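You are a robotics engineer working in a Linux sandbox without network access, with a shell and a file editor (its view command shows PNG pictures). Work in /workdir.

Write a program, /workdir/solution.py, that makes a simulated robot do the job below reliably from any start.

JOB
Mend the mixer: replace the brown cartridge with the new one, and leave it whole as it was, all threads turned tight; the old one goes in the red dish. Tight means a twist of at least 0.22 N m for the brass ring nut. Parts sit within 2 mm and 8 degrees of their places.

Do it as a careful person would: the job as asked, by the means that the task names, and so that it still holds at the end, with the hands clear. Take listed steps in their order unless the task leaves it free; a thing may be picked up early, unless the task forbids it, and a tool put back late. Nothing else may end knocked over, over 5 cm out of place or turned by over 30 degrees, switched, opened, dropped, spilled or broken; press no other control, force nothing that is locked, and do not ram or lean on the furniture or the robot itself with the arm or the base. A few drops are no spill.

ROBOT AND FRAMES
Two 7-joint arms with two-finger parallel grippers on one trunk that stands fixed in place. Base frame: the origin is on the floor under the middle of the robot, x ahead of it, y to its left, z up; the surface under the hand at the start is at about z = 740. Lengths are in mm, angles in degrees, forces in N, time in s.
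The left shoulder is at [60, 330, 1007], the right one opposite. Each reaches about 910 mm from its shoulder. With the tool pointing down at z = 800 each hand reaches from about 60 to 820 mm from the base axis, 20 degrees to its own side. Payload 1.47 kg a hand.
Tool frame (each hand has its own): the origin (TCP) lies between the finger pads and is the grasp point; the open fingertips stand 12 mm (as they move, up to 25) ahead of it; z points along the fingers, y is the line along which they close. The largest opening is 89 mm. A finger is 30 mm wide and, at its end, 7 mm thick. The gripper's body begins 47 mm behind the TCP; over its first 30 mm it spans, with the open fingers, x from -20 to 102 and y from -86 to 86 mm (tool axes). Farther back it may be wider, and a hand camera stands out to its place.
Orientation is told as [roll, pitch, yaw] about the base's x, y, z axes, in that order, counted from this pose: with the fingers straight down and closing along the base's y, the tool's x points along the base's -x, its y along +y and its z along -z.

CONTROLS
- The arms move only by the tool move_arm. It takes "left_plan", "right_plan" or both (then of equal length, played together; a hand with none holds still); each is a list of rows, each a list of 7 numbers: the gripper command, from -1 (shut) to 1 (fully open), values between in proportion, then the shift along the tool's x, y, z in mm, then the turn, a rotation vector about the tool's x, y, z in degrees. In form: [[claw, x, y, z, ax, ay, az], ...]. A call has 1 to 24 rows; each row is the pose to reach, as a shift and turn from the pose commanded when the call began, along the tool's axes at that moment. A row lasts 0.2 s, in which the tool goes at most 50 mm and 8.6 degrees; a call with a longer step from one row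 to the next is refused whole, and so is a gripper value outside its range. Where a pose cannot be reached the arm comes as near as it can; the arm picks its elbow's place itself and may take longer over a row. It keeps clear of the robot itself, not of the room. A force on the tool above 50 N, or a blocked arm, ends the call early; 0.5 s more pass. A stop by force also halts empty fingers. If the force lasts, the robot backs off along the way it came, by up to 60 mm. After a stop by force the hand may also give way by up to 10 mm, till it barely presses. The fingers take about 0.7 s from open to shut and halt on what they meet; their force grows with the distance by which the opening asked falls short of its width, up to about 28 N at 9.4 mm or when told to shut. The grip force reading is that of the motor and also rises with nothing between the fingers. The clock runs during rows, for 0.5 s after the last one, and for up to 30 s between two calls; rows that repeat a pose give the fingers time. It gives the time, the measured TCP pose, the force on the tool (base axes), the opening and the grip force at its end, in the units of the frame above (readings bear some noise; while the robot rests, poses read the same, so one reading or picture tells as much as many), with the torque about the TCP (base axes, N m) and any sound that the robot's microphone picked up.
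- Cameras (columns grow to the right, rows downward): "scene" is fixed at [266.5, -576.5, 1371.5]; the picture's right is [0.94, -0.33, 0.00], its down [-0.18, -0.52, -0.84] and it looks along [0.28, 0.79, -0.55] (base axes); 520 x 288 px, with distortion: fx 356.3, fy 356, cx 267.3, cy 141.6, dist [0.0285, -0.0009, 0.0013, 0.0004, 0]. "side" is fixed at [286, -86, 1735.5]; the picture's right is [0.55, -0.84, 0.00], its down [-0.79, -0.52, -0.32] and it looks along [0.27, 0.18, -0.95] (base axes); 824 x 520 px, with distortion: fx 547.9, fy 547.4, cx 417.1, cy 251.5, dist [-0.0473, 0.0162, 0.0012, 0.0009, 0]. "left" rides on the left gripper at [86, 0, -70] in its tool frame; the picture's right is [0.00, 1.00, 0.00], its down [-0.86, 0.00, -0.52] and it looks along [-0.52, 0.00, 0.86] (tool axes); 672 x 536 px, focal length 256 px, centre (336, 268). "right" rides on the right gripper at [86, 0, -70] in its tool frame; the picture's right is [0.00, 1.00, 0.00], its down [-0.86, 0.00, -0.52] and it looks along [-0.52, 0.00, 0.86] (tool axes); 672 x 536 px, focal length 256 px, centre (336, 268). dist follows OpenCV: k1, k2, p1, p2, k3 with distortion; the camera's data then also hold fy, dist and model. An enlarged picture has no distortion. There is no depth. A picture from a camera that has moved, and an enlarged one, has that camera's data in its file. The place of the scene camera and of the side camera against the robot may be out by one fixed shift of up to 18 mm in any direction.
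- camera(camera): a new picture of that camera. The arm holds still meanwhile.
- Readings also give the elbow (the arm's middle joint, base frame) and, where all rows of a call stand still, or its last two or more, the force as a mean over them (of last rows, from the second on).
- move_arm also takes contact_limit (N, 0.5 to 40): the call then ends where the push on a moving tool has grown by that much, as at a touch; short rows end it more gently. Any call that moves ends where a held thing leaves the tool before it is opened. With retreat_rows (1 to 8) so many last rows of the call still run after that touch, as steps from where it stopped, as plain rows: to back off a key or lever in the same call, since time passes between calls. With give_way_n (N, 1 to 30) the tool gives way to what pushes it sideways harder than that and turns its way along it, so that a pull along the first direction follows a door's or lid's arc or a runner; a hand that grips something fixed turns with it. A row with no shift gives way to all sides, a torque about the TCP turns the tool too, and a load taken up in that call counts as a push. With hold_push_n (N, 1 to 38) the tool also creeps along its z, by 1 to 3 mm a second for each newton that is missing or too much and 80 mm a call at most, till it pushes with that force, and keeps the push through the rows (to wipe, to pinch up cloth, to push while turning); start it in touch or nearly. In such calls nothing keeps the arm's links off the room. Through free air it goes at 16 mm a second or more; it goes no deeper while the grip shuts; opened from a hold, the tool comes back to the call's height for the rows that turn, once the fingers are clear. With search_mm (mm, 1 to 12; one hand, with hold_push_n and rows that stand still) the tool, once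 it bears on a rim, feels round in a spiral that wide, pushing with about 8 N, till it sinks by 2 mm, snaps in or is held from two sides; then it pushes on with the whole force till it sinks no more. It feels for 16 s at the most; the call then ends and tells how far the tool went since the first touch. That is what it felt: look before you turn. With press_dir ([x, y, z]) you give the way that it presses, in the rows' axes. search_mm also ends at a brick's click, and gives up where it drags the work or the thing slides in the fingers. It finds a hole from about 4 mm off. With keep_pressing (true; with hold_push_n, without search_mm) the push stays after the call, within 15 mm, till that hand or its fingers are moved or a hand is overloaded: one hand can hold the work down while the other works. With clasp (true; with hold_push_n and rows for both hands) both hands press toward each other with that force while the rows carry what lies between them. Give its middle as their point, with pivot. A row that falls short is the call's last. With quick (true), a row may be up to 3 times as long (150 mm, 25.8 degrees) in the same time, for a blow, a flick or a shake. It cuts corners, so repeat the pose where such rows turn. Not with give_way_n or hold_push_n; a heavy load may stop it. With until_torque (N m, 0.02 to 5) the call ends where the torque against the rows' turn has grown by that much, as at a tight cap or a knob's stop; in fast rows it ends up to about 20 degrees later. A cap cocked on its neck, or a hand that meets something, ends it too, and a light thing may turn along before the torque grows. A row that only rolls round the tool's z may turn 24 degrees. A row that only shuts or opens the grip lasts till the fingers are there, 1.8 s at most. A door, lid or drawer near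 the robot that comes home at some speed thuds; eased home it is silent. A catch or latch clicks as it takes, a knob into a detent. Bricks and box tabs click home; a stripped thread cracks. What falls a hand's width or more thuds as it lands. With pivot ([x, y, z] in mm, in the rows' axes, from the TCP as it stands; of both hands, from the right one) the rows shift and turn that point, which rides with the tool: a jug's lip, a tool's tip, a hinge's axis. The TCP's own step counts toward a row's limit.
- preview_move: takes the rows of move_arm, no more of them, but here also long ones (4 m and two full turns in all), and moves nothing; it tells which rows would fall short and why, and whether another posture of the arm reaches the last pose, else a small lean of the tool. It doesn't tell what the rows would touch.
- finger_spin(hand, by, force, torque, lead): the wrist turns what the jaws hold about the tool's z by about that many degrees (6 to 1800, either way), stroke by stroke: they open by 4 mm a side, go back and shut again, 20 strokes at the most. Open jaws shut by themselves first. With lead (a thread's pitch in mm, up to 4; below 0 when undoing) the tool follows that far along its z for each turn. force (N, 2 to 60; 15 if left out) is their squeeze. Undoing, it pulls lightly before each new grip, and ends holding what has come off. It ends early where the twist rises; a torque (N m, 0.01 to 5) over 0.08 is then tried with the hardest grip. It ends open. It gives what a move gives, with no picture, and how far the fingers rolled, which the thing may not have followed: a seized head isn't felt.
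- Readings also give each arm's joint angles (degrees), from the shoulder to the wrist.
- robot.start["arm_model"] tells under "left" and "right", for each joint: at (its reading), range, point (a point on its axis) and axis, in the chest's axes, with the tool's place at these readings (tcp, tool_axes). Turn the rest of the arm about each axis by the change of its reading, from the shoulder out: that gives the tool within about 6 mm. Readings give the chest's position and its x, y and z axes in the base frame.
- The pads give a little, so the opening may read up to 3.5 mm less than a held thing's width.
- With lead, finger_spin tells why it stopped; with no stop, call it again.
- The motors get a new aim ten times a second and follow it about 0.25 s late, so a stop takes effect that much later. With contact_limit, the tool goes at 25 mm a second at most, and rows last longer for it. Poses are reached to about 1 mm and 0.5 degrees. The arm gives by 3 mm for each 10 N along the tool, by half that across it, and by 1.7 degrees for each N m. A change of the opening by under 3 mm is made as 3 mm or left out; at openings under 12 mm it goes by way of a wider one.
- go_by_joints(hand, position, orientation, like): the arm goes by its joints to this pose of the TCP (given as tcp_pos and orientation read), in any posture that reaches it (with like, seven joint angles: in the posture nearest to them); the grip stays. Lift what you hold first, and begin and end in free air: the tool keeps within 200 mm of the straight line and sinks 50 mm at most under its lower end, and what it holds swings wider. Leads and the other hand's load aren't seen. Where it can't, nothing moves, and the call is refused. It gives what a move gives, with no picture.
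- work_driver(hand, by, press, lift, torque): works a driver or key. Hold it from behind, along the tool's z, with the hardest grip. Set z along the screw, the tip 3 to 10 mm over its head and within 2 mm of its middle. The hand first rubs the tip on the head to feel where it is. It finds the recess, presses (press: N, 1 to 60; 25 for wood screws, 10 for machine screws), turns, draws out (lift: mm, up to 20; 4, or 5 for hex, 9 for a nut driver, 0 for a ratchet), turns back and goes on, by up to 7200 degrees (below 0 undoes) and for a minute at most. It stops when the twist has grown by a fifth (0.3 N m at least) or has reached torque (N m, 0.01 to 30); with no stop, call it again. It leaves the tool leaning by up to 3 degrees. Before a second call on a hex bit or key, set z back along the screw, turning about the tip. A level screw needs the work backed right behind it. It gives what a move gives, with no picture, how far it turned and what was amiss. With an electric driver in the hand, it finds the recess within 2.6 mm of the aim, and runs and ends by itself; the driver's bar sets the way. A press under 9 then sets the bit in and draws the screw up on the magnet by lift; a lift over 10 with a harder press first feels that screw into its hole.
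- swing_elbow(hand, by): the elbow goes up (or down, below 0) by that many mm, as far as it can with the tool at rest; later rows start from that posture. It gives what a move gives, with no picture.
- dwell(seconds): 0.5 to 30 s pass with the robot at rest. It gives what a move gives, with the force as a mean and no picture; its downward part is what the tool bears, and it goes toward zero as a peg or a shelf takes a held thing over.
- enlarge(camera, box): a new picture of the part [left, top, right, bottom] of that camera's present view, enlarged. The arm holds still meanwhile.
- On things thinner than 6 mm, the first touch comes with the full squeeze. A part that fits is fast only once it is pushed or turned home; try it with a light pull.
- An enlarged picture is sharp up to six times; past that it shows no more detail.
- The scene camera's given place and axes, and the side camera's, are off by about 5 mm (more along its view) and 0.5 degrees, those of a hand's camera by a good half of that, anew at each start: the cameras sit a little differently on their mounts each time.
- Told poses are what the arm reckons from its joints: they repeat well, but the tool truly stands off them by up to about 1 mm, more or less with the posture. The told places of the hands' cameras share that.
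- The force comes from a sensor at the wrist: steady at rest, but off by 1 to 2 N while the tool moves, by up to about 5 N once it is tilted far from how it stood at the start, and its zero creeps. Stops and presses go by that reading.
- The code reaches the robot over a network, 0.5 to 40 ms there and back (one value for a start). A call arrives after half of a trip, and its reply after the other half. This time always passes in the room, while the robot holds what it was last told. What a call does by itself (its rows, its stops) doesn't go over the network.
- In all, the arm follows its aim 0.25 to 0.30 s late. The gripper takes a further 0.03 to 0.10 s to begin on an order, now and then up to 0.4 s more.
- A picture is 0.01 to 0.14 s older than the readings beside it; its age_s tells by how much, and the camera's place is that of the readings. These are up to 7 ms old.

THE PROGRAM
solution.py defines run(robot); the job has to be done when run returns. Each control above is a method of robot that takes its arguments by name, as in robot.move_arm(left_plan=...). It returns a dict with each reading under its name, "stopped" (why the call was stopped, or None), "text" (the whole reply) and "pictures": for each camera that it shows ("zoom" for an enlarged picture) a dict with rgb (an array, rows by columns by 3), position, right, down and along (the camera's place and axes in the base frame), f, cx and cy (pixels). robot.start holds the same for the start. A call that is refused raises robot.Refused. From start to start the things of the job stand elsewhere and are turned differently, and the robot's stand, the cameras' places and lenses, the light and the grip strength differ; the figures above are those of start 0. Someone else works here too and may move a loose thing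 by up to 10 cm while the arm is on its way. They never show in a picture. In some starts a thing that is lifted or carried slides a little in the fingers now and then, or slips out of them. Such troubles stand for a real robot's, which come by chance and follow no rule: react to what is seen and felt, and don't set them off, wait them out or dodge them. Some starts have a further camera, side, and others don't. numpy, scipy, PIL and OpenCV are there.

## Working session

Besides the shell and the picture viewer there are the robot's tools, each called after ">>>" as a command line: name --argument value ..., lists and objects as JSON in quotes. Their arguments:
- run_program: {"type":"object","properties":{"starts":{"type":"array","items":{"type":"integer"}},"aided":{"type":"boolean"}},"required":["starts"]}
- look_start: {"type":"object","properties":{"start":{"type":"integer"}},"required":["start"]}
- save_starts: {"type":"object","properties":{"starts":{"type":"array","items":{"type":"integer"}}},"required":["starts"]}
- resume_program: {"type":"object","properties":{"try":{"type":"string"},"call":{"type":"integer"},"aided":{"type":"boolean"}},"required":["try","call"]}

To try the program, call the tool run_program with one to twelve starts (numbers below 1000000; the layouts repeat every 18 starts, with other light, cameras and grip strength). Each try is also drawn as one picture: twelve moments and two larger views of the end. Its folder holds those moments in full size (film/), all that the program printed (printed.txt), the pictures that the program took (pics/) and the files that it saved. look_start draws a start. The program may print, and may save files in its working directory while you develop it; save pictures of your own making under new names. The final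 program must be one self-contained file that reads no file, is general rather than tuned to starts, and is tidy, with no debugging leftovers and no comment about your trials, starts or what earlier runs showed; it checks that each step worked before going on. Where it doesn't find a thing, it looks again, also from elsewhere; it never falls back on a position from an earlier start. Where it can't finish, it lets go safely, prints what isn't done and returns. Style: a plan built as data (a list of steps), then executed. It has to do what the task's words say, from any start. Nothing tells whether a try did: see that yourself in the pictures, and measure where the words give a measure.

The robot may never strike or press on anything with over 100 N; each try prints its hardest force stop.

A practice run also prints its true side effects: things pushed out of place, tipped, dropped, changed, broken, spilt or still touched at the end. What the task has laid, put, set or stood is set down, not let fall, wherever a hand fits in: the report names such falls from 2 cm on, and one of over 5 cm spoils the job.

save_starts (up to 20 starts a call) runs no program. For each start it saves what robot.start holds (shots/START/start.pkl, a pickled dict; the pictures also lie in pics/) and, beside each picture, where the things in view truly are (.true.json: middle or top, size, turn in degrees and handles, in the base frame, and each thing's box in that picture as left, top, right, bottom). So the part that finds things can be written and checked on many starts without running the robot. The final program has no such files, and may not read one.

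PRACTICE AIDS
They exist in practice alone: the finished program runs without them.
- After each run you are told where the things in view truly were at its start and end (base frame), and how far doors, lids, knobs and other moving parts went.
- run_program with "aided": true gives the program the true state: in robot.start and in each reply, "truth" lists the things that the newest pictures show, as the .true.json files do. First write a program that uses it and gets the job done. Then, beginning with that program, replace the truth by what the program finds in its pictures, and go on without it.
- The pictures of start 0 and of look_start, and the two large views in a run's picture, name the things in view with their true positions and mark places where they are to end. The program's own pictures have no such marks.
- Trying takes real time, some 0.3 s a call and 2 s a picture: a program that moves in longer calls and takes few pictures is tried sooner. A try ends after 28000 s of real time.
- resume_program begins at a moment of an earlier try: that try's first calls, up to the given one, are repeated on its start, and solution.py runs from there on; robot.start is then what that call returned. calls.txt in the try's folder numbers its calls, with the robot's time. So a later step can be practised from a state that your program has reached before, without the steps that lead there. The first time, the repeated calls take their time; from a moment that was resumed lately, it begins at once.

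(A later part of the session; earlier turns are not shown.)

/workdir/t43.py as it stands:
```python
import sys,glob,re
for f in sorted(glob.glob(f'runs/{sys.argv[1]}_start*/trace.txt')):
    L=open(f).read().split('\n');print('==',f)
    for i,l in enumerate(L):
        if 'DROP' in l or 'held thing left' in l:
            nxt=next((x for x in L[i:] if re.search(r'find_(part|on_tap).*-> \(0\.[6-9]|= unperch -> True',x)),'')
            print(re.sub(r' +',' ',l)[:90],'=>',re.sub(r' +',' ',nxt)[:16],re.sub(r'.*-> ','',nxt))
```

```bash
cd /workdir; ls; wc -l src/*; cat build.sh; python t43.py 029
```

```text
ax.pkl
base.py
build.sh
cal010.pkl
common.py
dev_drop.py
dev_slip.py
dev_tumble.py
devlog.py
fuzz.py
fuzz2.py
fuzz3.py
lib.py
mkresume.py
mock.py
mont.py
mounts.pkl
pics
runs
rv.py
shots
showlog.py
solution.py
src
src_016
src_023
src_026
start0
sub.py
summ.py
t1.py
t10.py
t11.py
t12.py
t13.py
t14.py
t15.py
t16.py
t17.py
t18.py
t19.py
t2.py
t20.py
t21.py
t22.py
t23.py
t24.py
t25.py
t26.py
t27.py
t28.py
t3.py
t30.py
t32.py
t33.py
t34.py
t35.py
t36.py
t37.py
t38.py
t39.py
t4.py
t40.py
t41.py
t42.py
t43.py
t5.py
t6.py
t7.py
t8.py
t9.py
t_cal.py
v
  134 src/a_head.py
  161 src/b_shapes.py
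  160 src/c_vision.py
  174 src/d_find.py
  206 src/e_arm.py
  127 src/f_room.py
  266 src/g1_scout.py
  423 src/g2_hand.py
  207 src/h_job.py
 1858 total
#!/bin/sh
# build.sh [dev]
cat src/[a-h]*_*.py > solution.py
[ "$1" = dev ] && cat devlog.py >> solution.py
python -m pyflakes solution.py 2>/dev/null; wc -l solution.py
== runs/029_start1/trace.txt
 56 135.9 DROP lever at P[703.8, 138.6, 928.9, -172.1, 0.1] =>  
== runs/029_start10/trace.txt
 111 212.3 DROP ring nut at P[641.1, 219.7, 928.4, -65.8, 0.2] =>  119 228.7 find_ (0.83, P[628.0, 189.5, 852.4, 173.8, 0.0])
 148 279.0 DROP old cartridge at P[628.0, 189.2, 890.6, -178.5, 0.7] =>  224 495.0 find_ (0.84, P[603.9, 66.2, 749.0, 173.7, 0.0])
 257 545.7 DROP new cartridge at P[704.1, 28.2, 837.6, 126.6, 1.0] =>  279 574.5 find_ (0.64, P[709.2, 25.8, 740.1, 125.5, 0.0])
 400 788.9 DROP dome at P[671.6, 408.5, 929.0, -179.9, 0.2] =>  419 816.1 find_ (0.89, P[667.2, 437.5, 748.9, 179.7, 0.0])
 473 886.2 DROP lever at P[628.2, 189.4, 929.0, -178.8, 0.0] =>  
== runs/029_start11/trace.txt
 55 130.7 DROP lever at P[673.4, 237.4, 928.7, 180.0, 0.0] =>  
== runs/029_start12/trace.txt
 54 134.9 DROP lever at P[661.6, 129.6, 929.0, 179.9, 0.3] =>  73 163.6 find_p (0.83, P[662.6, 103.9, 749.1, -176.0, 0.0])
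 141 277.6 DROP ring nut at P[582.3, 238.4, 927.8, -60.0, 0.0] =>  162 312.8 find_ (0.95, P[581.7, 238.3, 748.9, -171.2, 0.0])
 170 328.2 DROP old cartridge at P[628.2, -10.0, 890.5, -179.5, 0.4] =>  247 551.2 find_ (0.82, P[586.3, -107.1, 749.0, -106.5, 0.0])
 291 635.9 DROP new cartridge at P[592.5, 65.0, 892.0, 180.0, 0.2] =>  
== runs/029_start14/trace.txt
 44 106.9 DROP new cartridge at P[748.3, -83.8, 924.1, -69.1, 1.0] =>  52 125.4 find_p (0.82, P[758.0, -81.9, 739.8, 24.6, 0.0])
 45 110.5 STOP stopped in row 4 (right hand): the held thing left the tool; the commanded  =>  52 125.4 find_p (0.82, P[758.0, -81.9, 739.8, 24.6, 0.0])
 118 245.9 DROP dome at P[579.8, 219.4, 928.9, 179.8, 0.2] =>  139 272.1 find_ (0.84, P[609.2, 256.6, 769.1, -0.1, 180.0])
 188 347.8 DROP ring nut at P[627.4, 89.7, 928.1, -60.0, 0.3] =>  195 362.9 find_ (0.82, P[627.6, 89.9, 852.9, -179.6, 0.0])
 220 405.3 DROP old cartridge at P[627.8, 89.6, 891.2, 179.8, 0.4] =>  285 548.5 find_ (0.76, P[557.9, -26.1, 749.0, -119.8, 0.0])
 345 640.2 STOP stopped in row 8 (left hand): the held thing left the tool; the commanded  =>  350 645.1 find_ (0.89, P[530.5, 349.2, 748.9, -179.7, 0.0])
 517 920.9 DROP lever at P[681.7, 299.6, 812.9, 179.8, 0.6] =>  536 946.4 find_ (0.79, P[684.6, 301.5, 749.2, 175.7, 0.0])
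== runs/029_start3/trace.txt
 52 129.7 DROP lever at P[546.2, -61.4, 928.9, -179.9, 0.2] =>  
== runs/029_start6/trace.txt
 36 88.0 DROP new cartridge at P[725.4, 124.9, 924.1, -83.6, 0.1] =>  44 98.8 find_pa (0.67, P[841.2, 363.4, 757.4, -85.5, 90.0])
 83 166.3 DROP lever at P[579.6, 390.8, 929.4, -165.0, 0.0] =>  
== runs/029_start8/trace.txt
 42 99.9 DROP new cartridge at P[562.3, 302.3, 861.4, 55.4, 90.0] =>  49 108.7 find_p (0.69, P[512.6, 318.0, 766.5, 51.6, 90.0])
 87 178.3 DROP lever at P[526.8, 190.5, 928.9, 179.2, 0.5] =>  137 246.3 find_ (0.83, P[422.7, 413.6, 749.2, -134.2, 0.0])
 208 364.1 DROP ring nut at P[574.0, 439.8, 928.7, -60.0, 0.0] =>  227 397.3 find_ (0.82, P[577.2, 455.1, 740.2, 177.1, 0.0])
 584 1230.2 STOP stopped in row 3 (left hand): the held thing left the tool; the commanded =>  587 1232.0 find (0.80, P[527.3, 189.8, 857.0, 179.6, 0.0])
```

```bash
cd /workdir; cat src/a_head.py src/b_shapes.py src/d_find.py
```

```text
"""Mend the mixer tap: take it apart, swap the cartridge and build it up again.

The hand cameras find every part by matching a small edge model of it, on the table as well
as between the fingers.  The job is the list of steps in PLAN, at the end of this file.
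Lengths are in mm, angles in degrees, forces in N; a pose is a 4 x 4 matrix.
"""
import contextlib
import copy
import itertools
import math
from dataclasses import dataclass, replace

import cv2
import numpy as np
from scipy.optimize import least_squares
from scipy.spatial.transform import Rotation

TABLE = 740.0
BOARD = TABLE + 9
DISH_FLOOR = BOARD + 4
BLOCK_TOP = BOARD + 26
RIM = BOARD + 108
THREAD_PITCH = 1.5
MAX_OPENING = 89.0
STANDING, LYING, UPSIDE_DOWN = range(3)


class Trouble(Exception):
    """A step cannot be finished."""


# ---------------------------------------------------------------- geometry

def pose(at=(0, 0, 0), yaw=0.0, pitch=0.0, roll=0.0):
    result = np.eye(4)
    result[:3, :3] = Rotation.from_euler('xyz', [roll, pitch, yaw], degrees=True).as_matrix()
    result[:3, 3] = at
    return result


def tool_pose(at, yaw=0.0, pitch=0.0, roll=0.0):
    """The pose of a hand; with all angles zero its fingers point straight down."""
    return pose(at, yaw, pitch, roll) @ np.diag([-1.0, 1.0, -1.0, 1.0])


def tool_angles(tool):
    """Yaw, pitch and roll of a hand."""
    upright = tool[:3, :3] @ np.diag([-1.0, 1.0, -1.0])
    return Rotation.from_matrix(upright).as_euler('xyz', degrees=True)[::-1]


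def moved(frame, shift=(0, 0, 0), turn=(0, 0, 0)):
    """The frame shifted, and turned about its own origin, along the outer axes."""
    result = frame.copy()
    result[:3, :3] = Rotation.from_rotvec(turn, degrees=True).as_matrix() @ frame[:3, :3]
    result[:3, 3] += shift
    return result


def apply(frame, points):
    return np.asarray(points, float) @ frame[:3, :3].T + frame[:3, 3]


def inverse(frame):
    return np.linalg.inv(frame)


def place_of(frame):
    return frame[:3, 3].copy()


def heading(frame):
    return math.degrees(math.atan2(frame[1, 0], frame[0, 0]))


def tilt(frame):
    return math.degrees(math.acos(np.clip(frame[2, 2], -1, 1)))


def attitude(frame):
    """By how many quarter turns a part is tipped over: STANDING, LYING or UPSIDE_DOWN."""
    return round(tilt(frame) / 90)


def axis_heading(frame):
    """The way that a lying part's top points."""
    return math.degrees(math.atan2(frame[1, 2], frame[0, 2]))


def raised(frame, height):
    result = frame.copy()
    result[..., 2, 3] += height
    return result


def turn_between(one, other):
    """The rotation vector that turns one frame into the other, along the outer axes."""
    return Rotation.from_matrix(other[:3, :3] @ one[:3, :3].T).as_rotvec(degrees=True)


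def differ(one, other, shift, turn):
    return (np.linalg.norm(place_of(other) - place_of(one)) > shift
            or np.linalg.norm(turn_between(one, other)) > turn)


def straight(start, goal, step=40.0, turn=8.0):
    """Poses from start to goal, at most step and turn apart."""
    shift, rotation = place_of(goal) - place_of(start), turn_between(start, goal)
    count = math.ceil(max(np.linalg.norm(shift) / step, np.linalg.norm(rotation) / turn, 1))
    return [moved(start, shift * k / count, rotation * k / count) for k in range(1, count + 1)]


def apart(one, other):
    """Level distance between the origins of two frames."""
    return float(np.linalg.norm(one[:2, 3] - other[:2, 3]))


def wrap(angle, period=360.0):
    return (angle + period / 2) % period - period / 2


def span(half, step):
    return np.arange(-round(half / step), round(half / step) + 1) * step


def grid(*axes):
    return np.stack(np.meshgrid(*axes, indexing='ij'), -1).reshape(-1, len(axes)).astype(float)


def level(angle, radius=1.0):
    angle = np.radians(angle)
    return np.stack([np.cos(angle), np.sin(angle), 0 * angle], -1) * radius


# ---------------------------------------------------------------- models of the things
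# A model's origin is the middle of its foot; x points along its handle, key or spout.

def ring(radius, z, corners=48, at=(0, 0)):
    return polygon(level(np.arange(corners) * 360 / corners, radius) + [*at, z])


def polygon(points):
    return list(zip(points, np.roll(points, -1, axis=0)))


def rectangle(x0, x1, half_width, z):
    return polygon([(x0, -half_width, z), (x1, -half_width, z), (x1, half_width, z), (x0, half_width, z)])


def mirrored(start, end):
    return [(start, end), (np.multiply(start, (1, -1, 1)), np.multiply(end, (1, -1, 1)))]


@dataclass
class Shape:
    """Edges to look for, and the solids that may hide them."""
    edges: list
    walls: list = ()      # (radius, z0, z1): round walls, seen by their outline
    tubes: list = ()      # (inner radius, outer radius, z0, z1)
    boxes: list = ()      # (lowest corner, highest corner)

    def outline(self, eye, spacing):
        """Points on the edges that show from eye, and the edges' directions there."""
        segments = list(self.edges)
        bearing = math.degrees(math.atan2(eye[1], eye[0]))
        for radius, z0, z1 in self.walls:
            graze = math.degrees(math.acos(min(1.0, radius / math.hypot(*eye[:2]))))
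            for foot in level(bearing + np.array([-graze, graze]), radius):
                segments.append((foot + (0, 0, z0), foot + (0, 0, z1)))
        start, end = np.array(segments, float).transpose(1, 0, 2)
        length = np.linalg.norm(end - start, axis=1)
        marks = np.arange(spacing / 2, length.sum(), spacing)
        index = np.searchsorted(np.cumsum(length), marks)
        along = (end - start)[index] / length[index, None]
        points = end[index] - along * (np.cumsum(length)[index] - marks)[:, None]
        shown = self.shows(points, eye)
        return points[shown], along[shown]

    def shows(self, points, eye):
        ray = (eye - points) / np.linalg.norm(eye - points, axis=1, keepdims=True)
        probe = points[:, None] + ray[:, None] * np.geomspace(1, 90, 40)[:, None]
        radius, z = np.hypot(probe[..., 0], probe[..., 1]), probe[..., 2]
        hidden = np.zeros(z.shape, bool)
        for inner, outer, z0, z1 in self.tubes:
            hidden |= (radius >= inner) & (radius < outer - 0.3) & (z > z0) & (z < z1 - 0.2)
        for low, high in self.boxes:
            hidden |= ((probe > np.add(low, 0.2)) & (probe < np.subtract(high, 0.2))).all(-1)
        return ~hidden.any(1)


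def cartridge(edges, walls=(), boxes=()):
    rings = ring(17.5, 0.5) + ring(17.5, 28.9) + ring(12, 30) + ring(12, 54.9) + ring(11.1, 56)
    return Shape(rings + edges, [(17.5, 1, 29), (12, 30, 55), *walls], [(0, 17.5, 0, 29.3), (0, 12, 0, 55.3)],
                 [((-5, -5, 55), (5, 5, 74)), *boxes])


DOTS = np.array([(10, -5, 26.2), (10, 5, 26.2)])      # the lever's red dot and its blue dot
KEY_SPOTS = np.array([(17.8, -2, 30), (17.8, 2, 30), (19, 0, 8), (19, 0, 16), (19, 0, 24)])
SHOULDER_SPOTS = level(np.arange(0, 360, 45), 14.5) + (0, 0, 30)
BODY_SPOTS = np.vstack([SHOULDER_SPOTS, SHOULDER_SPOTS * (0.75, 0.75, 0.5)])
NECK_SPOTS = level(np.arange(0, 360, 45), 9.2) + (0, 0, 56)
STEM_EDGES = (rectangle(-5, 5, 5, 56) + rectangle(-3.9, 3.9, 3.9, 76)
              + [((x, y, 56), (x, y, 72)) for x in (-5, 5) for y in (-5, 5)])
KEY_EDGES = mirrored((19, 4, 1), (19, 4, 29)) + [((16.2, -4, 30), (16.2, 4, 30))]

DOT_RINGS = Shape(ring(2.8, DOTS[0, 2], 12, DOTS[0, :2]) + ring(2.8, DOTS[1, 2], 12, DOTS[1, :2]))
HUB = Shape(ring(20.5, 26) + ring(22.5, 24), tubes=[(0, 22.5, 0, 24), (0, 20.5, 0, 26)])
LEVER = Shape(HUB.edges + DOT_RINGS.edges + mirrored((24, 10, 22.8), (82, 10, 22.8)),
              tubes=HUB.tubes, boxes=[((18, -8, 15), (84, 8, 25))])
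DOME = Shape(ring(13.4, 20) + ring(22, 19.7) + ring(24.5, 16), tubes=[(14, 24.5, 0, 16), (14, 22, 0, 19.7)])
FALLEN_DOME = Shape(DOME.edges + ring(24.5, 0) + ring(21.4, 0) + ring(13.4, 17.5), [(24.5, 0, 16)],
                    [(21.7, 24.5, 0.2, 16), (19.5, 24.5, 5, 16), (18, 23, 14, 18), (13.8, 22, 17.7, 19.7)])
NUT = Shape(ring(12.7, 22.3, 12) + ring(19.9, 22.6, 12) + ring(20.2, 7.6),
            tubes=[(13.4, 19.2, 8, 22), (13.4, 20.2, 0, 7.6)])
ROUND_NUT = Shape(ring(12.4, 22.3) + ring(19.5, 22.6))
FALLEN_NUT = Shape(ROUND_NUT.edges + ring(20, 7.8) + ring(20.1, 0) + ring(14.5, 0) + ring(12.4, 1.2),
                   [(20.1, 0, 7.6), (19.5, 8, 22)], [(14.8, 20.1, 0.2, 7.8), (13, 19.3, 1.4, 22.3)])
CARTRIDGE = cartridge(STEM_EDGES + KEY_EDGES, boxes=[((16, -4, 0), (19, 4, 30))])
ROUND_CARTRIDGE = cartridge([], walls=[(5.8, 57, 75)])
STEM = Shape(STEM_EDGES, boxes=CARTRIDGE.boxes)
MOUTH = Shape(ring(20.6, -0.4) + ring(24.5, -0.5))
NECK = Shape(ring(12, 54.9) + ring(11.1, 56) + STEM_EDGES, [(12, 38, 55)], CARTRIDGE.tubes, CARTRIDGE.boxes)
BLOCK = Shape(rectangle(-60, 100, 60, -82.6), tubes=[(0, 26, -80, 20)], boxes=[((0, -14, -60), (115, 14, -15))])
DISH = Shape(rectangle(-54, 54, 44, 21))
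BOARD_TOP = Shape(rectangle(-100, 100, 265, 0))


@dataclass(eq=False)
class Kind:
    """What is known of a kind of part."""
    shape: Shape
    rough: Shape          # the same all round, for the first search
    fallen: Shape         # the same all round, for when it does not stand
    attitudes: int        # in how many of the attitudes it is looked for
    radius: float         # its axis' height when it lies
    bulk: list            # (x0, x1, radius, z0, z1): the room that it takes
    period: float         # the turn after which it looks alike; 0 if it is round
    spins: range          # turns of the hand about it at which the jaws can take it
    width: float          # the opening that the jaws read when they hold it
    tips: float           # the fingertips' height over its foot when it is held,
    lowest: float         # and the least height of their corners
    seat: float           # its foot's height over the tap's rim when it is home,
    rest: float           # when it has been put on but not yet made fast,
    gate: float           # just before it enters the close fit,
    clear: float          # and when it is lifted clear of the tap
    pull: float           # the force that may be used to lift it off

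    @property
    def height(self):
        return max(block[4] for block in self.bulk)

    def resting(self, how):
        """Its pose over its footing in this attitude."""
        return pose((0, 0, (0, self.radius, self.height)[how]), pitch=90 * how)

    def centred(self, how):
        """Its pose in this attitude with its middle over the origin."""
        return pose((-self.height / 2 * (how == LYING), 0, 0)) @ self.resting(how)

    def footing(self, frame):
        """A level frame on the floor under the part; x runs along the part if it lies."""
        how = attitude(frame)
        yaw = (heading(frame), axis_heading(frame), heading(frame) + 180)[how]
        return pose(place_of(frame) - place_of(self.resting(how)), yaw)

    def seen_as(self, frame):
        """The kind as it is recognised in this pose: its turn is told only while it stands."""
        if attitude(frame) == STANDING:
            return self
        return replace(self, shape=self.fallen, rough=self.fallen, period=0)


LEVER_KIND = Kind(LEVER, HUB, HUB, 1, 22.5, [(0, 0, 22.5, 0, 26), (25, 75, 11, 14, 26)],
                  period=360, spins=range(-30, 31, 15), width=44.8, tips=4.5, lowest=2.5,
                  seat=21, rest=22, gate=36, clear=44, pull=16)
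DOME_KIND = Kind(DOME, DOME, FALLEN_DOME, 3, 24.5, [(0, 0, 24.5, 0, 20)],
                 period=0, spins=range(-180, 180, 15), width=47.2, tips=5, lowest=2.5,
                 seat=0, rest=1, gate=19, clear=44, pull=16)
NUT_KIND = Kind(NUT, ROUND_NUT, FALLEN_NUT, 3, 20, [(0, 0, 20.5, 0, 23)],
                period=30, spins=range(-180, 180, 30), width=38.6, tips=7, lowest=2.5,
                seat=-8, rest=-3.5, gate=21, clear=44, pull=7)
CARTRIDGE_KIND = Kind(CARTRIDGE, ROUND_CARTRIDGE, ROUND_CARTRIDGE, 2, 17.5, [(0, 0, 19, 0, 30), (0, 0, 12, 30, 76)],
                      period=360, spins=range(-180, 180, 15), width=24, tips=41, lowest=32,
                      seat=-38, rest=-38, gate=-6, clear=7, pull=9)


@dataclass(eq=False)
class Part:
    name: str
    kind: Kind
    blue: bool = False
    pose: np.ndarray = None           # none while it is carried or missing
    last_place: np.ndarray = None     # where to look first when it is missing


# ---------------------------------------------------------------- finding things in a view
# Each finder gives a score and a pose.

CERTAIN = 0.72            # the score that leaves no doubt,
SURE = 0.55               # the score that a thing needs when it is searched for,
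LIKELY = 0.47             # and when it is seen where it is expected


def redness(rgb):
    return (rgb[..., 0] - np.maximum(rgb[..., 1], rgb[..., 2])) / (rgb.sum(-1) + 40)


def blueness(rgb):
    return (rgb[..., 1] + rgb[..., 2] - 2 * rgb[..., 0]) / (rgb.sum(-1) + 40)


def best(hits):
    return max(hits, key=lambda hit: hit[0], default=(0.0, None))


def flat_shifts(half, step):
    return grid(span(half, step), span(half, step), [0])


def patches(view, mask, z, least):
    """Level frames on the mask's patches of at least that area, long side along x, largest first."""
    mask = cv2.morphologyEx(mask.astype(np.uint8), cv2.MORPH_OPEN, np.ones((3, 3), np.uint8))
    found = []
    for outline in cv2.findContours(mask, cv2.RETR_EXTERNAL, cv2.CHAIN_APPROX_NONE)[0]:
        points = view.on_plane(outline[:, 0], z)[:, :2].astype(np.float32)
        middle, (length, width), angle = cv2.minAreaRect(points)
        if least < cv2.contourArea(points) and max(length, width) < 700 and np.abs(points).max() < 1300:
            found.append((cv2.contourArea(points), pose((*middle, z), angle + 90 * (width > length))))
    return [frame for _, frame in sorted(found, key=lambda patch: -patch[0])]


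def find_flat(view, shape, guess, reach, turn, rise=0):
    """A large level thing within reach, turn and rise of the guess."""
    frame = guess
    for half, step, sweep, twist, height in ((reach, 4, turn, 3, 0), (4 + rise / 2, 1, 3, 1, rise)):
        frames = [frame @ pose(yaw=yaw) for yaw in span(sweep, twist)]
        frame = view.scan(shape, frames, grid(span(half, step), span(half, step), span(height, 2)), step)[0][1]
    frame = view.refine(shape, frame, (5, 5, 0.01 + rise, 0.01, 0.01, 5))
    return float(view.scores(shape, frame, np.zeros((1, 3)), 1.5)[0]), frame


def find_board(view):
    rgb = cv2.GaussianBlur(view.rgb, (0, 0), 1.5)
    hits = []
    for patch in patches(view, (blueness(rgb) > 0.12) & (rgb[..., 2] > rgb[..., 0] * 1.25), BOARD, 12000)[:3]:
        facing = wrap(heading(patch) + 90, 180) + 180
        hits.append(find_flat(view, BOARD_TOP, pose(place_of(patch), facing), 180, 9))
    return best(hits)


def find_dish(view, board):
    red = redness(cv2.GaussianBlur(view.rgb, (0, 0), 1.5))
    reds = view.masked(np.interp(red, [0.11, 0.19], [0, 1]))
    hits = []
    for patch in patches(view, red > 0.17, BOARD + 15, 700)[:3]:
        x, y, _ = place_of(inverse(board) @ patch)
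        guess = pose((*patch[:2, 3], BOARD if abs(x) < 110 and abs(y) < 275 else TABLE), heading(patch))
        score, frame = find_flat(reds, DISH, guess, 48, 90)
        if np.median(redness(view.colours(apply(frame, grid([-40, 0, 40], [-32, 32], [12]))))) > 0.06:
            hits.append((score, frame))
    return best(hits)


def has_its_colours(view, part, frame, spots=BODY_SPOTS):
    if part.kind is LEVER_KIND:
        red, blue = blueness(view.colours(apply(frame, DOTS)))
        return blue - red > 0.08
    if part.kind is CARTRIDGE_KIND:
        return (np.percentile(blueness(view.colours(apply(frame, spots))), 70) > 0.2) == part.blue
    return True


def turned_to_key(view, frame):
    """Of the turns at which a cartridge's square stem looks about the same, the one with the red key at x."""
    def evidence(turned):
        spots = apply(turned, KEY_SPOTS)
        shown = view.shows(spots) & CARTRIDGE.shows(KEY_SPOTS, apply(inverse(turned), place_of(view.camera)))
        if not shown.any():
            return 0.06
        return np.percentile(redness(view.colours(spots[shown])), 75) - max(body, 0) + 0.04 * (shown.sum() < 3)

    body = np.median(redness(view.colours(apply(frame, SHOULDER_SPOTS))))
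    return max((frame @ pose(yaw=yaw + off) for off in (0, -12, 12) for yaw in (0, 90, 180, 270)), key=evidence)


def best_spin(view, shape, frame, half):
    frames = [frame @ pose(yaw=yaw) for yaw in span(half, 3)]
    return view.scan(shape, frames, flat_shifts(2, 0.7), 0.7)[0][1]


def find_part(view, part, guess):
    """A part close to the guess, and in the same attitude."""
    kind, how = part.kind if part.kind is CARTRIDGE_KIND else part.kind.seen_as(guess), attitude(guess)
    slack = (5, 5, 0.2, 0.1, 0.1, 5 if how == LYING else 0.001)
    frames = [kind.footing(guess) @ kind.resting(how)]
    if how == LYING:
        middle = pose((0, 0, 0.4 * kind.height))
        frames = [moved(frames[0] @ middle, turn=(0, 0, yaw)) @ inverse(middle) for yaw in span(15, 3)]
    frame = view.refine(kind.rough, view.scan(kind.rough, frames, flat_shifts(9, 1), 1)[0][1], slack)
    if kind is CARTRIDGE_KIND:
        frame = turned_to_key(view, best_spin(view, STEM, frame, 45))
    if kind.period:
        frame = best_spin(view, kind.shape, frame, 24 if kind is CARTRIDGE_KIND else kind.period / 2)
        frame = view.refine(kind.shape, frame, slack[:5] + (5,))
    score = view.score(kind.shape, frame) * has_its_colours(view, part, frame)
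    return score, kind.footing(frame) @ kind.resting(how)


def find_seated(view, shape, guess, period, rise=0.0, reach=7):
    """A shape on the tap's axis."""
    frames = [guess @ pose(yaw=yaw) for yaw in span(min(period / 2, 15), 3)]
    shifts = grid(span(reach, 1), span(reach, 1), span(rise, 1))
    fits = [view.refine(shape, frame, (5, 5, 0.1 + rise, 0.05, 0.05, 5 if period else 0.001))
            for _, frame in view.scan(shape, frames, shifts, 1)[:2]]
    return best((view.score(shape, fit), fit) for fit in fits)


def find_on_tap(view, part, tap):
    """The part that is uppermost on the tap, or the bare mouth."""
    if part is None:
        return find_seated(view, MOUTH, tap, 0)
    kind = part.kind
    shape = NECK if kind is CARTRIDGE_KIND else kind.shape
    score, frame = find_seated(view, shape, part.pose, kind.period, 4 if kind is NUT_KIND else 0)
    return score * has_its_colours(view, part, frame, NECK_SPOTS), frame


def find_in_hand(view, kind, expected):
    """A held part, given where it would be had it not slid."""
    axes = view.tool[:3, :3]
    middle = (0, 0, kind.height * 0.75)
    for swing, spin, slide in ((12, 12, 8), (28, 42, 14)):
        frames = [moved(expected @ pose(yaw=yaw), turn=axes[:, 1] * pitch)
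                  for yaw in span(min(spin, kind.period / 2), 6) for pitch in span(swing, 4)]
        frames = [moved(frame, apply(expected, middle) - apply(frame, middle)) for frame in frames]
        shifts = grid(span(slide, 1), span(1, 1), span(slide, 1)) @ axes.T
        fits = [view.refine(kind.shape, frame, (5, 1, 5, 1, 5, 5 if kind.period else 0.001), axes)
                for _, frame in view.scan(kind.shape, frames, shifts, 1)[:4]]
        score, frame = best((view.score(kind.shape, fit), fit) for fit in fits)
        if score > SURE:
            break
    return score, frame


def candidates(view, part, how, around, room):
    """Likely poses of a part in this attitude, within a hand's length of a place and where no other thing is."""
    kind, hits = part.kind, []
    yaws = range(0, 360, 15) if how == LYING else [heading(room.tap)]
    stances = [pose(yaw=yaw) @ kind.centred(how) for yaw in yaws]
    shape, shifts = kind.seen_as(stances[0]).rough, flat_shifts(30, 2)
    for cell in flat_shifts(180, 60) + around * (1, 1, 0):
        floors = np.stack([room.floor(cell + shifts + margin) for margin in level(np.arange(0, 360, 90), 7)])
        for z in np.unique(floors):
            middles = cell + shifts + (0, 0, z + apply(stances[0], (0, 0, kind.height / 2))[2])
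            vacant = (floors == z).any(0) & room.vacant(middles, part) & view.shows(middles)
            for stance in stances:
                frame, open_ = moved(stance, cell + (0, 0, z)), vacant
                if kind is CARTRIDGE_KIND:
                    tint = blueness(view.colours(apply(frame, SHOULDER_SPOTS[::2]) + shifts[:, None]))
                    open_ = vacant & ((tint > 0.3 if part.blue else tint < -0.1).sum(1) >= 2)
                if open_.any():
                    hits += view.scan(shape, [frame], shifts[open_], 2, wary=True)
    chosen = []
    for score, frame in sorted(hits, key=lambda hit: -hit[0]):
        if score > 0.22 and len(chosen) < 5 and all(differ(frame, other, 8, 20) for other in chosen):
            chosen.append(frame)
    return chosen
```

```bash
cd /workdir; cat src/c_vision.py src/e_arm.py src/f_room.py
```

```text
# ---------------------------------------------------------------- seeing

CAMERA_MOUNT = pose((86, 0, -70), pitch=-31.16) @ pose(yaw=90)


def hand_boxes(opening):
    """The palm, the fingers and their links as boxes in the tool frame."""
    half, tip = opening / 2, fingertip(opening)
    boxes = [((-25, -90, -90), (28, 90, -45))]
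    for side in (-1, 1):
        for depth, back, front in ((8, 16, -1), (12, 38, 16), (20, 52, 37), (32, 62, 48), (45, 70, 58)):
            y0, y1 = sorted((side * half, side * (half + depth)))
            boxes.append(((-16, y0, tip - back), (16, y1, tip - front)))
    return boxes


def fingertip(opening):
    """How far the fingertips stand ahead of the TCP."""
    return float(np.interp(opening, [24, 40, 56, 70, 89], [25.4, 24.4, 22.2, 18.9, 12.6]))


class View:
    """A hand camera's picture with the camera's pose."""

    def __init__(self, picture, tool, mount, opening):
        self.rgb = np.asarray(picture['rgb'], np.float32)
        self.focal = picture['f']
        self.centre = np.array([picture['cx'], picture['cy']])
        self.size = np.array(self.rgb.shape[1::-1])
        self.tool, self.mount, self.opening = tool, mount, opening
        self.fields = {}

    @property
    def camera(self):
        return self.tool @ self.mount

    def masked(self, kept):
        """The same view, faded to plain grey where kept goes from 1 to 0."""
        other = copy.copy(self)
        other.rgb, other.fields = (120 + (self.rgb - 120) * kept[..., None]).astype(np.float32), {}
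        return other

    def project(self, points):
        local = apply(inverse(self.camera), points)
        return self.centre + self.focal * local[..., :2] / np.maximum(local[..., 2:], 1.0)

    def on_plane(self, pixels, z):
        rays = np.insert((np.asarray(pixels) - self.centre) / self.focal, 2, 1, axis=-1) @ self.camera[:3, :3].T
        eye = place_of(self.camera)
        return eye + rays * ((z - eye[2]) / np.minimum(rays[..., 2:], -1e-3))

    def scale(self, point):
        """Pixels for each mm at this point."""
        return self.focal / max(30.0, apply(inverse(self.camera), point)[2])

    def shows(self, points):
        """Whether the points are in the picture and not behind the hand."""
        pixels = self.project(points)
        free = ((pixels > 1) & (pixels < self.size - 2)).all(-1)
        eye = place_of(self.mount)
        ray = apply(inverse(self.tool), points) - eye + 1e-9
        for corners in hand_boxes(self.opening):
            low, high = ((np.array(corner) - eye) / ray for corner in corners)
            free &= np.minimum(low, high).max(-1) > np.minimum(np.maximum(low, high).min(-1), 1)
        return free

    def sample(self, pixels, image=None):
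        count = pixels.size // 2
        sheet = np.zeros((count // 1000 + 1, 1000, 2), np.float32)
        sheet.reshape(-1, 2)[:count] = pixels.reshape(-1, 2)
        values = cv2.remap(self.rgb if image is None else image, sheet, None, cv2.INTER_LINEAR)
        return values.reshape(sheet.size // 2, -1)[:count].reshape(pixels.shape[:-1] + (-1,))

    def colours(self, points):
        return self.sample(self.project(points))

    def edge_field(self, blur):
        """Edge direction at each pixel as (cos, sin) of its double angle, short where it is weak."""
        blur = round(max(blur, 0.7), 1)
        if blur not in self.fields:
            image = cv2.GaussianBlur(np.log(self.rgb + 25), (0, 0), blur)
            gx, gy = (cv2.Sobel(image, -1, *order, scale=blur / 8) for order in ((1, 0), (0, 1)))
            xx, yy, xy = (gx * gx).sum(2), (gy * gy).sum(2), (gx * gy).sum(2)
            self.fields[blur] = np.dstack([xx - yy, 2 * xy]) / (xx + yy + 0.04 ** 2)[..., None]
        return self.fields[blur]

    def edge_points(self, shape, frame, spacing):
        """A shape's visible edge points in the room, with the edges' normals in the picture."""
        points, along = shape.outline(apply(inverse(frame), place_of(self.camera)), spacing)
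        points, ahead = apply(frame, points), apply(frame, points + 0.1 * along)
        tangent = self.project(ahead) - self.project(points)
        normal = tangent[:, ::-1] * (1, -1) / (np.linalg.norm(tangent, axis=1, keepdims=True) + 1e-9)
        return points, normal

    def scores(self, shape, frame, shifts, step, wary=False):
        """How well the shape's edges are met (1 at best) for each shift; wary gives no credit for mere stripes."""
        scale = self.scale(place_of(frame))
        points, normal = self.edge_points(shape, frame, max(1.5, 2 / scale, step))
        shown = self.shows(points) | (np.abs(shifts).max() > 15)
        count = max(shown.sum(), 0.7 * len(shown), 1)
        if not shown.any():
            return np.zeros(len(shifts))
        points, (nx, ny) = points[shown], normal[shown].T
        found = self.sample(self.project(points + shifts[:, None]), self.edge_field(0.6 * step * scale))
        wanted = np.c_[nx * nx - ny * ny, 2 * nx * ny]
        return np.tensordot(found, wanted - wary * wanted.mean(0)) / count

    def score(self, shape, frame):
        return float(self.scores(shape, frame, np.zeros((1, 3)), 0.6)[0])

    def scan(self, shape, frames, shifts, step, wary=False):
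        """The best shift of each frame, as (score, frame), best first."""
        found = []
        for frame in frames:
            scores = self.scores(shape, frame, shifts, step, wary)
            found.append((float(scores.max()), moved(frame, shifts[scores.argmax()])))
        return sorted(found, key=lambda hit: -hit[0])

    def refine(self, shape, frame, slack, axes=np.eye(3), reaches=(2, 1.4, 1, 0.7, 0.5, 0.5)):
        """Pull the shape onto the picture's edges; slack holds three shifts and three turns along axes."""
        image = np.log(self.rgb + 25)
        scale = self.scale(place_of(frame))
        change = np.zeros(6)

        def changed(by):
            return moved(frame, axes @ by[:3], axes @ by[3:])

        for reach in reaches:
            now = changed(change)
            points, normal = self.edge_points(shape, now, max(0.7, 1.5 / scale))
            shown = self.shows(points)
            if shown.sum() < 12:
                break
            points, normal = points[shown], normal[shown]
            pixels = self.project(points)
            reach = max(reach * scale, 1.5)
            offsets = np.linspace(-1.5, 1.5, 25) * reach
            soft = cv2.GaussianBlur(image, (0, 0), max(0.6, reach / 5))
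            profile = self.sample(pixels[:, None] + normal[:, None] * offsets[:, None], soft)
            slope = np.linalg.norm(np.gradient(profile, axis=1), axis=2)
            peak = (slope >= np.roll(slope, 1, 1)) & (slope >= np.roll(slope, -1, 1))
            peak[:, [0, -1]] = False
            merit = peak * np.sqrt(slope) * np.exp(-0.5 * (offsets / reach) ** 2)
            best, rows = merit.argmax(1).clip(1, 23), np.arange(len(points))
            before, top, after = (slope[rows, best + k] for k in (-1, 0, 1))
            fraction = (0.5 * (after - before) / np.maximum(2 * top - before - after, 1e-9)).clip(-0.5, 0.5)
            miss = (offsets[best] + fraction * reach / 8) / scale
            weight = peak.any(1) * top ** 2 / (top ** 2 + 0.015 ** 2)
            local = apply(inverse(now), points)
            jacobian = np.stack([((self.project(apply(changed(change + 0.01 * unit), local)) - pixels)
                                  * normal).sum(1) / 0.01 / scale for unit in np.eye(6)], 1)
            stiffness, step = np.diag(np.asarray(slack, float) ** -2), np.zeros(6)
            for _ in range(5):
                trust = weight / (1 + ((miss - jacobian @ step) / (0.35 * reach / scale)) ** 2) / 0.7 ** 2
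                step = np.linalg.solve(jacobian.T * trust @ jacobian + stiffness,
                                       jacobian.T * trust @ miss - stiffness @ change)
            change = change + step
        return changed(change)


# ---------------------------------------------------------------- the arms

UPPER_ARM, FOREARM = 299.0, 350.0
WRIST_BEHIND, WRIST_ASIDE = 247.0, 76.0
WRIST_ZERO = -176.0       # the last joint's angle when the camera is on the elbow's side
BERTH = 200.0             # how far a hand keeps from where the other one rests,
CRUISE = 980.0            # and the height at which it passes under it
ELBOW_UP = [0, -40, 0, 130, 0, 90, WRIST_ZERO + 30]
BODY_BOXES = [((-22, -88, -77), (104, 88, -47)), ((-45, -70, -130), (104, 70, -100)),
              ((-50, -50, -300), (50, 50, -160))]


def unit(vectors):
    return vectors / (np.linalg.norm(vectors, axis=-1, keepdims=True) + 1e-9)


def lean_of(tools):
    return np.degrees(np.arccos(np.clip(-tools[..., 2, 2], -1, 1)))


def hand_points(*openings):
    """Points that fill the hand at these openings, in the tool frame."""
    boxes = [(box, 17) for opening in openings for box in hand_boxes(opening)[1:]]
    boxes += zip(BODY_BOXES, (26, 38, 50))
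    return np.vstack([grid(*(np.linspace(a, b, math.ceil((b - a) / spacing) + 1) for a, b in zip(*box)))
                      for box, spacing in boxes])


def hand_corners(opening):
    return np.vstack([grid(*zip(*box)) for box in hand_boxes(opening)[1:] + BODY_BOXES])


def part_points(kind):
    return np.vstack([level(np.arange(0, 360, 45), radius) + (x, 0, z) for x0, x1, radius, z0, z1 in kind.bulk
                      for x in np.arange(x0, x1 + 1, 25) for z in (z0, z1)])


class Arm:
    """One arm with its gripper and its camera."""

    def __init__(self, robot, side):
        self.robot, self.side = robot, side
        self.sign = 1 if side == 'left' else -1
        self.shoulder = np.add(robot.start['chest position'], (60, 330 * self.sign, 0))
        self.full_stretch = UPPER_ARM + FOREARM - 11
        self.reading = robot.start
        self.aim = self.tool
        self.claw = 1.0
        self.mount = CAMERA_MOUNT
        self.heard = ''
        self.held = None      # the part that it carries,
        self.hold = None      # that part's pose in the tool frame,
        self.model = None     # what it is recognised by,
        self.width = 0.0      # and its width between the jaws
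        self.rest = self.upright(self.shoulder + (270, 0, 90), 30)

    @property
    def tool(self):
        roll, pitch, yaw = self.reading[self.side + '_orientation']
        return tool_pose(self.reading[self.side + '_tcp_pos'], yaw, pitch, roll)

    @property
    def opening(self):
        return self.reading[self.side + '_width']

    @property
    def force(self):
        return np.array(self.reading[self.side + '_ft_force'])

    @property
    def twist(self):
        return self.reading[self.side + '_ft_torque'][2]

    @property
    def wrist(self):
        return self.reading[self.side + '_joint angles'][6] - WRIST_ZERO

    @property
    def wound_up(self):
        """Whether the shoulder's first joint has wandered far toward its end."""
        return abs(self.reading[self.side + '_joint angles'][0]) > 95

    def bearing(self, place):
        return np.degrees(np.arctan2(place[1] - self.shoulder[1], place[0] - self.shoulder[0]))

    def upright(self, place, wrist):
        """The hand pointing straight down at this place, with the wrist turned that far."""
        return tool_pose(place, self.bearing(place) + self.sign * wrist)

    def posture(self, tools):
        """For poses of the hand: the arm's stretch, the wrist's turn and the wrist's bend."""
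        shoulder = np.einsum('...ji,...j->...i', tools[..., :3, :3], self.shoulder - tools[..., :3, 3])
        aside = unit(shoulder * (1, 1, 0))
        line = shoulder - aside * WRIST_ASIDE + (0, 0, WRIST_BEHIND)
        stretch, line, up = np.linalg.norm(line, axis=-1), unit(line), tools[..., 2, :3]
        up = unit(up - line * (up * line).sum(-1, keepdims=True))
        cos = np.clip((FOREARM ** 2 + stretch ** 2 - UPPER_ARM ** 2) / (2 * FOREARM * stretch), -1, 1)[..., None]
        elbow = line * cos + up * np.sqrt(1 - cos ** 2)
        wrist = np.degrees(self.sign * np.arctan2(elbow[..., 1], elbow[..., 0])) % 360
        return stretch, wrist, np.degrees(np.arctan2((elbow * aside).sum(-1), -elbow[..., 2]))

    def strain(self, tools, leeway=0.0):
        """How awkward the poses are for the arm; infinite where they are out of its reach."""
        stretch, wrist, bend = self.posture(tools)
        other = place_of(self.rest)[:2] * (1, -1)
        berth = [np.linalg.norm(tools[..., :2, 3] - back * tools[..., :2, 2] - other, axis=-1) - BERTH
                 for back in (0, WRIST_BEHIND)]
        joints = [self.full_stretch - stretch, 165 - np.abs(wrist - 180), bend - 38, 165 - bend]
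        slack = np.minimum.reduce(joints + berth)
        return np.where(slack >= -leeway, lean_of(tools) + np.maximum(14 - slack, 0), np.inf)

    def within_reach(self, tool):
        """The pose, leaned outward about the TCP if it is too far off as it is."""
        outward = level(self.bearing(place_of(tool)) - 90)
        leaned = (moved(tool, turn=outward * lean) for lean in range(12))
        return next((other for other in leaned if self.posture(other)[0] <= self.full_stretch + 3), tool)

    def winding(self, tools):
        """About the yaw of the poses, counted along the wrist's range."""
        return self.bearing(tools[..., :3, 3].T) + self.sign * self.posture(tools)[1]

    def stance(self, tool, wrist=None):
        """A pose as six numbers: place, lean, and a yaw that is counted along the wrist's range."""
        lean = unit(np.cross((0, 0, -1), tool[:3, 2])) * lean_of(tool)
        wrist = self.posture(tool)[1] if wrist is None else wrist
        about = self.bearing(place_of(tool)) + self.sign * wrist
        return np.r_[place_of(tool), lean[:2], about + wrap(tool_angles(moved(tool, turn=-lean))[0] - about)]

    def sweep(self, start, end, step, turn):
        """Poses from one stance to another, drawn in where they would be out of reach."""
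        change = end - start
        swing = np.linalg.norm(change[3:5]) + abs(change[5])
        count = math.ceil(max(np.linalg.norm(change[:3]) / step, swing / turn, 1))
        poses = []
        for stance in np.linspace(start, end, count + 1)[1:]:
            tool = moved(tool_pose(stance[:3], stance[5]), turn=(*stance[3:5], 0))
            excess = max(self.posture(tool)[0] - self.full_stretch - 4, 0)
            poses.append(moved(tool, level(self.bearing(stance), -1.15 * excess)))
        return poses

    def unfold(self):
        """Go to rest with the elbow straight up: from that posture the arm reaches all round."""
        with contextlib.suppress(self.robot.Refused):
            self.reading = self.robot.go_by_joints(hand=self.side, position=place_of(self.rest).tolist(),
                                                   orientation=tool_angles(self.rest)[::-1].tolist(), like=ELBOW_UP)
        self.aim = self.tool

    def play(self, poses, **limits):
        """Go through the poses; tells why the arm stopped early, if it did."""
        while poses:
            rows = []
            for change in inverse(self.aim) @ np.array(poses[:24]):
                turn = Rotation.from_matrix(change[:3, :3]).as_rotvec(degrees=True)
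                if np.linalg.norm(turn) > 150 and rows:
                    break
                rows.append([self.claw, *place_of(change).round(3).tolist(), *turn.round(3).tolist()])
            self.reading = self.robot.move_arm(**{self.side + '_plan': rows}, **limits)
            self.heard += str(self.reading.get('heard') or '')
            if self.reading['stopped']:
                self.aim = self.tool
                return self.reading['stopped']
            self.aim, poses = poses[len(rows) - 1], poses[len(rows):]
        return None

    def line(self, goal, step=30.0):
        return self.play(straight(self.aim, goal, step))

    def touch(self, goal, force, step):
        """Go slowly toward the goal; tells whether something stopped the hand on the way."""
        return self.play(straight(self.aim, goal, step, 3), contact_limit=force) is not None

    def roll(self, angle, rise, step, **limits):
        """Turn about the upright through the TCP; tells why it stopped early, if it did."""
        shares = np.linspace(0, 1, math.ceil(abs(angle) / step + 1e-6) + 1)[1:]
        return self.play([moved(self.aim, (0, 0, rise * share), (0, 0, angle * share)) for share in shares], **limits)

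    def settle(self, goal, within=0.7):
        """Take out what the readings show to be left of the way to the goal."""
        for _ in range(3):
            if not differ(self.tool, goal, within, 0.6):
                break
            self.aim = self.tool
            self.line(goal)

    def grip(self, opening):
        self.claw = float(np.clip(2 * opening / MAX_OPENING - 1, -1, 1))
        self.play([self.aim] * 2)

    def holds(self):
        return abs(self.opening - self.width) < 4

    def view(self, picture):
        return View(picture, self.tool, self.mount, self.opening)

    def look(self):
        return self.view(self.robot.camera(camera=self.side)['pictures'][self.side])

    def look_closely(self, point, radius):
        """An enlarged picture of what lies within the radius of a point."""
        whole = self.view(self.robot.start['pictures'][self.side])
        half = np.clip(radius * whole.scale(point), 45, 260) * np.array([1.25, 1])
        middle = np.clip(whole.project(point), half, whole.size - half)
        box = np.r_[middle - half, middle + half].round().astype(int).tolist()
        return self.view(self.robot.enlarge(camera=self.side, box=box)['pictures']['zoom'])


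# ---------------------------------------------------------------- the room

@dataclass
class Prism:
    """A rounded rectangle that is solid from the floor up to its top."""
    frame: np.ndarray
    x0: float
    x1: float
    half_width: float
    radius: float
    top: float

    def aside(self, points):
        x, y, _ = np.moveaxis(apply(inverse(self.frame), points), -1, 0)
        along, across = np.maximum(self.x0 - x, x - self.x1), np.abs(y) - self.half_width
        return np.hypot(np.maximum(along, 0), np.maximum(across, 0)) - self.radius

    def gap(self, points):
        return np.maximum(self.aside(points), points[..., 2] - self.top)


def carried(frames, points):
    """The points in the room for each of the frames that they ride on."""
    return np.einsum('nij,pj->npi', frames[:, :3, :3], points) + frames[:, None, :3, 3]


class Room:
    """Where the things are."""

    def __init__(self):
        self.board = self.tap = self.dish = None
        self.parts = {'lever': Part('lever', LEVER_KIND),
                      'dome': Part('dome', DOME_KIND),
                      'nut': Part('ring nut', NUT_KIND),
                      'old': Part('old cartridge', CARTRIDGE_KIND),
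                      'new': Part('new cartridge', CARTRIDGE_KIND, blue=True)}

    def over_tap(self, frame):
        return frame is not None and apart(frame, self.tap) < 6 and attitude(frame) == STANDING

    def stack(self):
        """The parts on the tap, from the bottom up."""
        return sorted((part for part in self.parts.values() if self.over_tap(part.pose)),
                      key=lambda part: part.kind.seat)

    def move_tap(self, frame):
        for part in self.stack():
            part.pose = frame @ inverse(self.tap) @ part.pose
        self.tap = frame

    def in_dish(self, part):
        if part.pose is None:
            return False
        x, y, _ = apply(inverse(self.dish) @ part.pose, (0, 0, 20))
        return abs(x) < 34 and abs(y) < 24

    def surfaces(self):
        """What a part can stand on, from the bottom up."""
        found = [Prism(self.board, -105, 105, 270, 0, BOARD), Prism(self.tap, -60, 100, 60, 0, BLOCK_TOP)]
        if self.dish is not None:
            found.insert(1, Prism(self.dish, -50, 50, 40, 0, self.dish[2, 3] + DISH_FLOOR - BOARD))
        return found

    def floor(self, points):
        heights = np.full(np.shape(points)[:-1], TABLE)
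        for surface in self.surfaces():
            heights = np.where(surface.aside(points) <= 0, surface.top, heights)
        return heights

    def settled(self, kind, frame):
        """The pose in which a part comes to rest when it is let go in this one."""
        foot = kind.footing(frame)
        return raised(foot, self.floor(place_of(foot)) - foot[2, 3]) @ kind.resting(attitude(frame))

    def floor_gap(self, points):
        """How far the points are from the table, the other surfaces and the tap's rim."""
        gaps = [surface.gap(points) for surface in self.surfaces() + [Prism(self.tap, 0, 0, 0, 25, RIM)]]
        return np.minimum.reduce(gaps + [points[..., 2] - TABLE]) - 0.5

    def things(self, without, at_tap):
        found = [Prism(self.tap, 20, 105, 0, 14, RIM - 15), Prism(self.tap, -60, 100, 60, 0, BLOCK_TOP - 5)]
        if not at_tap:
            found.append(Prism(self.tap, 0, 0, 0, 26, RIM))
        if self.dish is not None:
            for yaw, half, out in ((0, 54, 44), (90, 44, 54), (180, 54, 44), (270, 44, 54)):
                wall = self.dish @ pose(yaw=yaw) @ pose((0, out, 0))
                found.append(Prism(wall, -half, half, 0, 1, self.dish[2, 3] + 22))
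        for part in self.parts.values():
            if part is without or part.pose is None or at_tap and self.over_tap(part.pose):
                continue
            foot = part.kind.footing(part.pose)
            for x0, x1, radius, z0, z1 in part.kind.bulk:
                if attitude(part.pose) == LYING:
                    found.append(Prism(foot, z0 + 8, z1 - 8, 0, radius + 2, part.pose[2, 3] + radius))
                else:
                    found.append(Prism(foot, x0, x1, 0, radius, foot[2, 3] + z1))
        return found

    def vacant(self, points, without):
        return np.all([thing.gap(points) > 5 for thing in self.things(without, False)], axis=0)

    def leaflet_gap(self, points):
        """The leaflet leans back; it stands behind the board and behind every loose part."""
        back = inverse(self.tap)
        foot = min([-150] + [apply(back @ part.pose, part_points(part.kind))[:, 0].min()
                             for part in self.parts.values() if part.pose is not None])
        return (apply(back, points)[..., 0] - foot) * 0.87 + (points[..., 2] - TABLE) * 0.5

    def thing_gap(self, points, without=None, at_tap=False):
        """How far the points are from everything that must not be touched, less a margin."""
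        gaps = [thing.gap(points) for thing in self.things(without, at_tap)]
        return np.minimum.reduce(gaps + [self.leaflet_gap(points)]) - 5

    def gaps(self, tools, points, without=None):
        """The room that is left round points that ride on the hand, for each of its poses."""
        points = carried(np.array(tools), points)
        return np.minimum(self.floor_gap(points), self.thing_gap(points, without)).min(-1)

    def free_spots(self, part, frames):
        """The frames at which the part would be clear of the rest, as (cost, frame), best first."""
        frames = np.array(frames)
        gaps = self.thing_gap(carried(frames, part_points(part.kind)) * (1, 1, 0) + (0, 0, BOARD), part).min(-1)
        spots = [(max(45 - gap, 0) + 0.05 * apart(frame, self.tap), frame)
                 for gap, frame in zip(gaps, frames) if gap > 10]
        return sorted(spots, key=lambda spot: spot[0])
```

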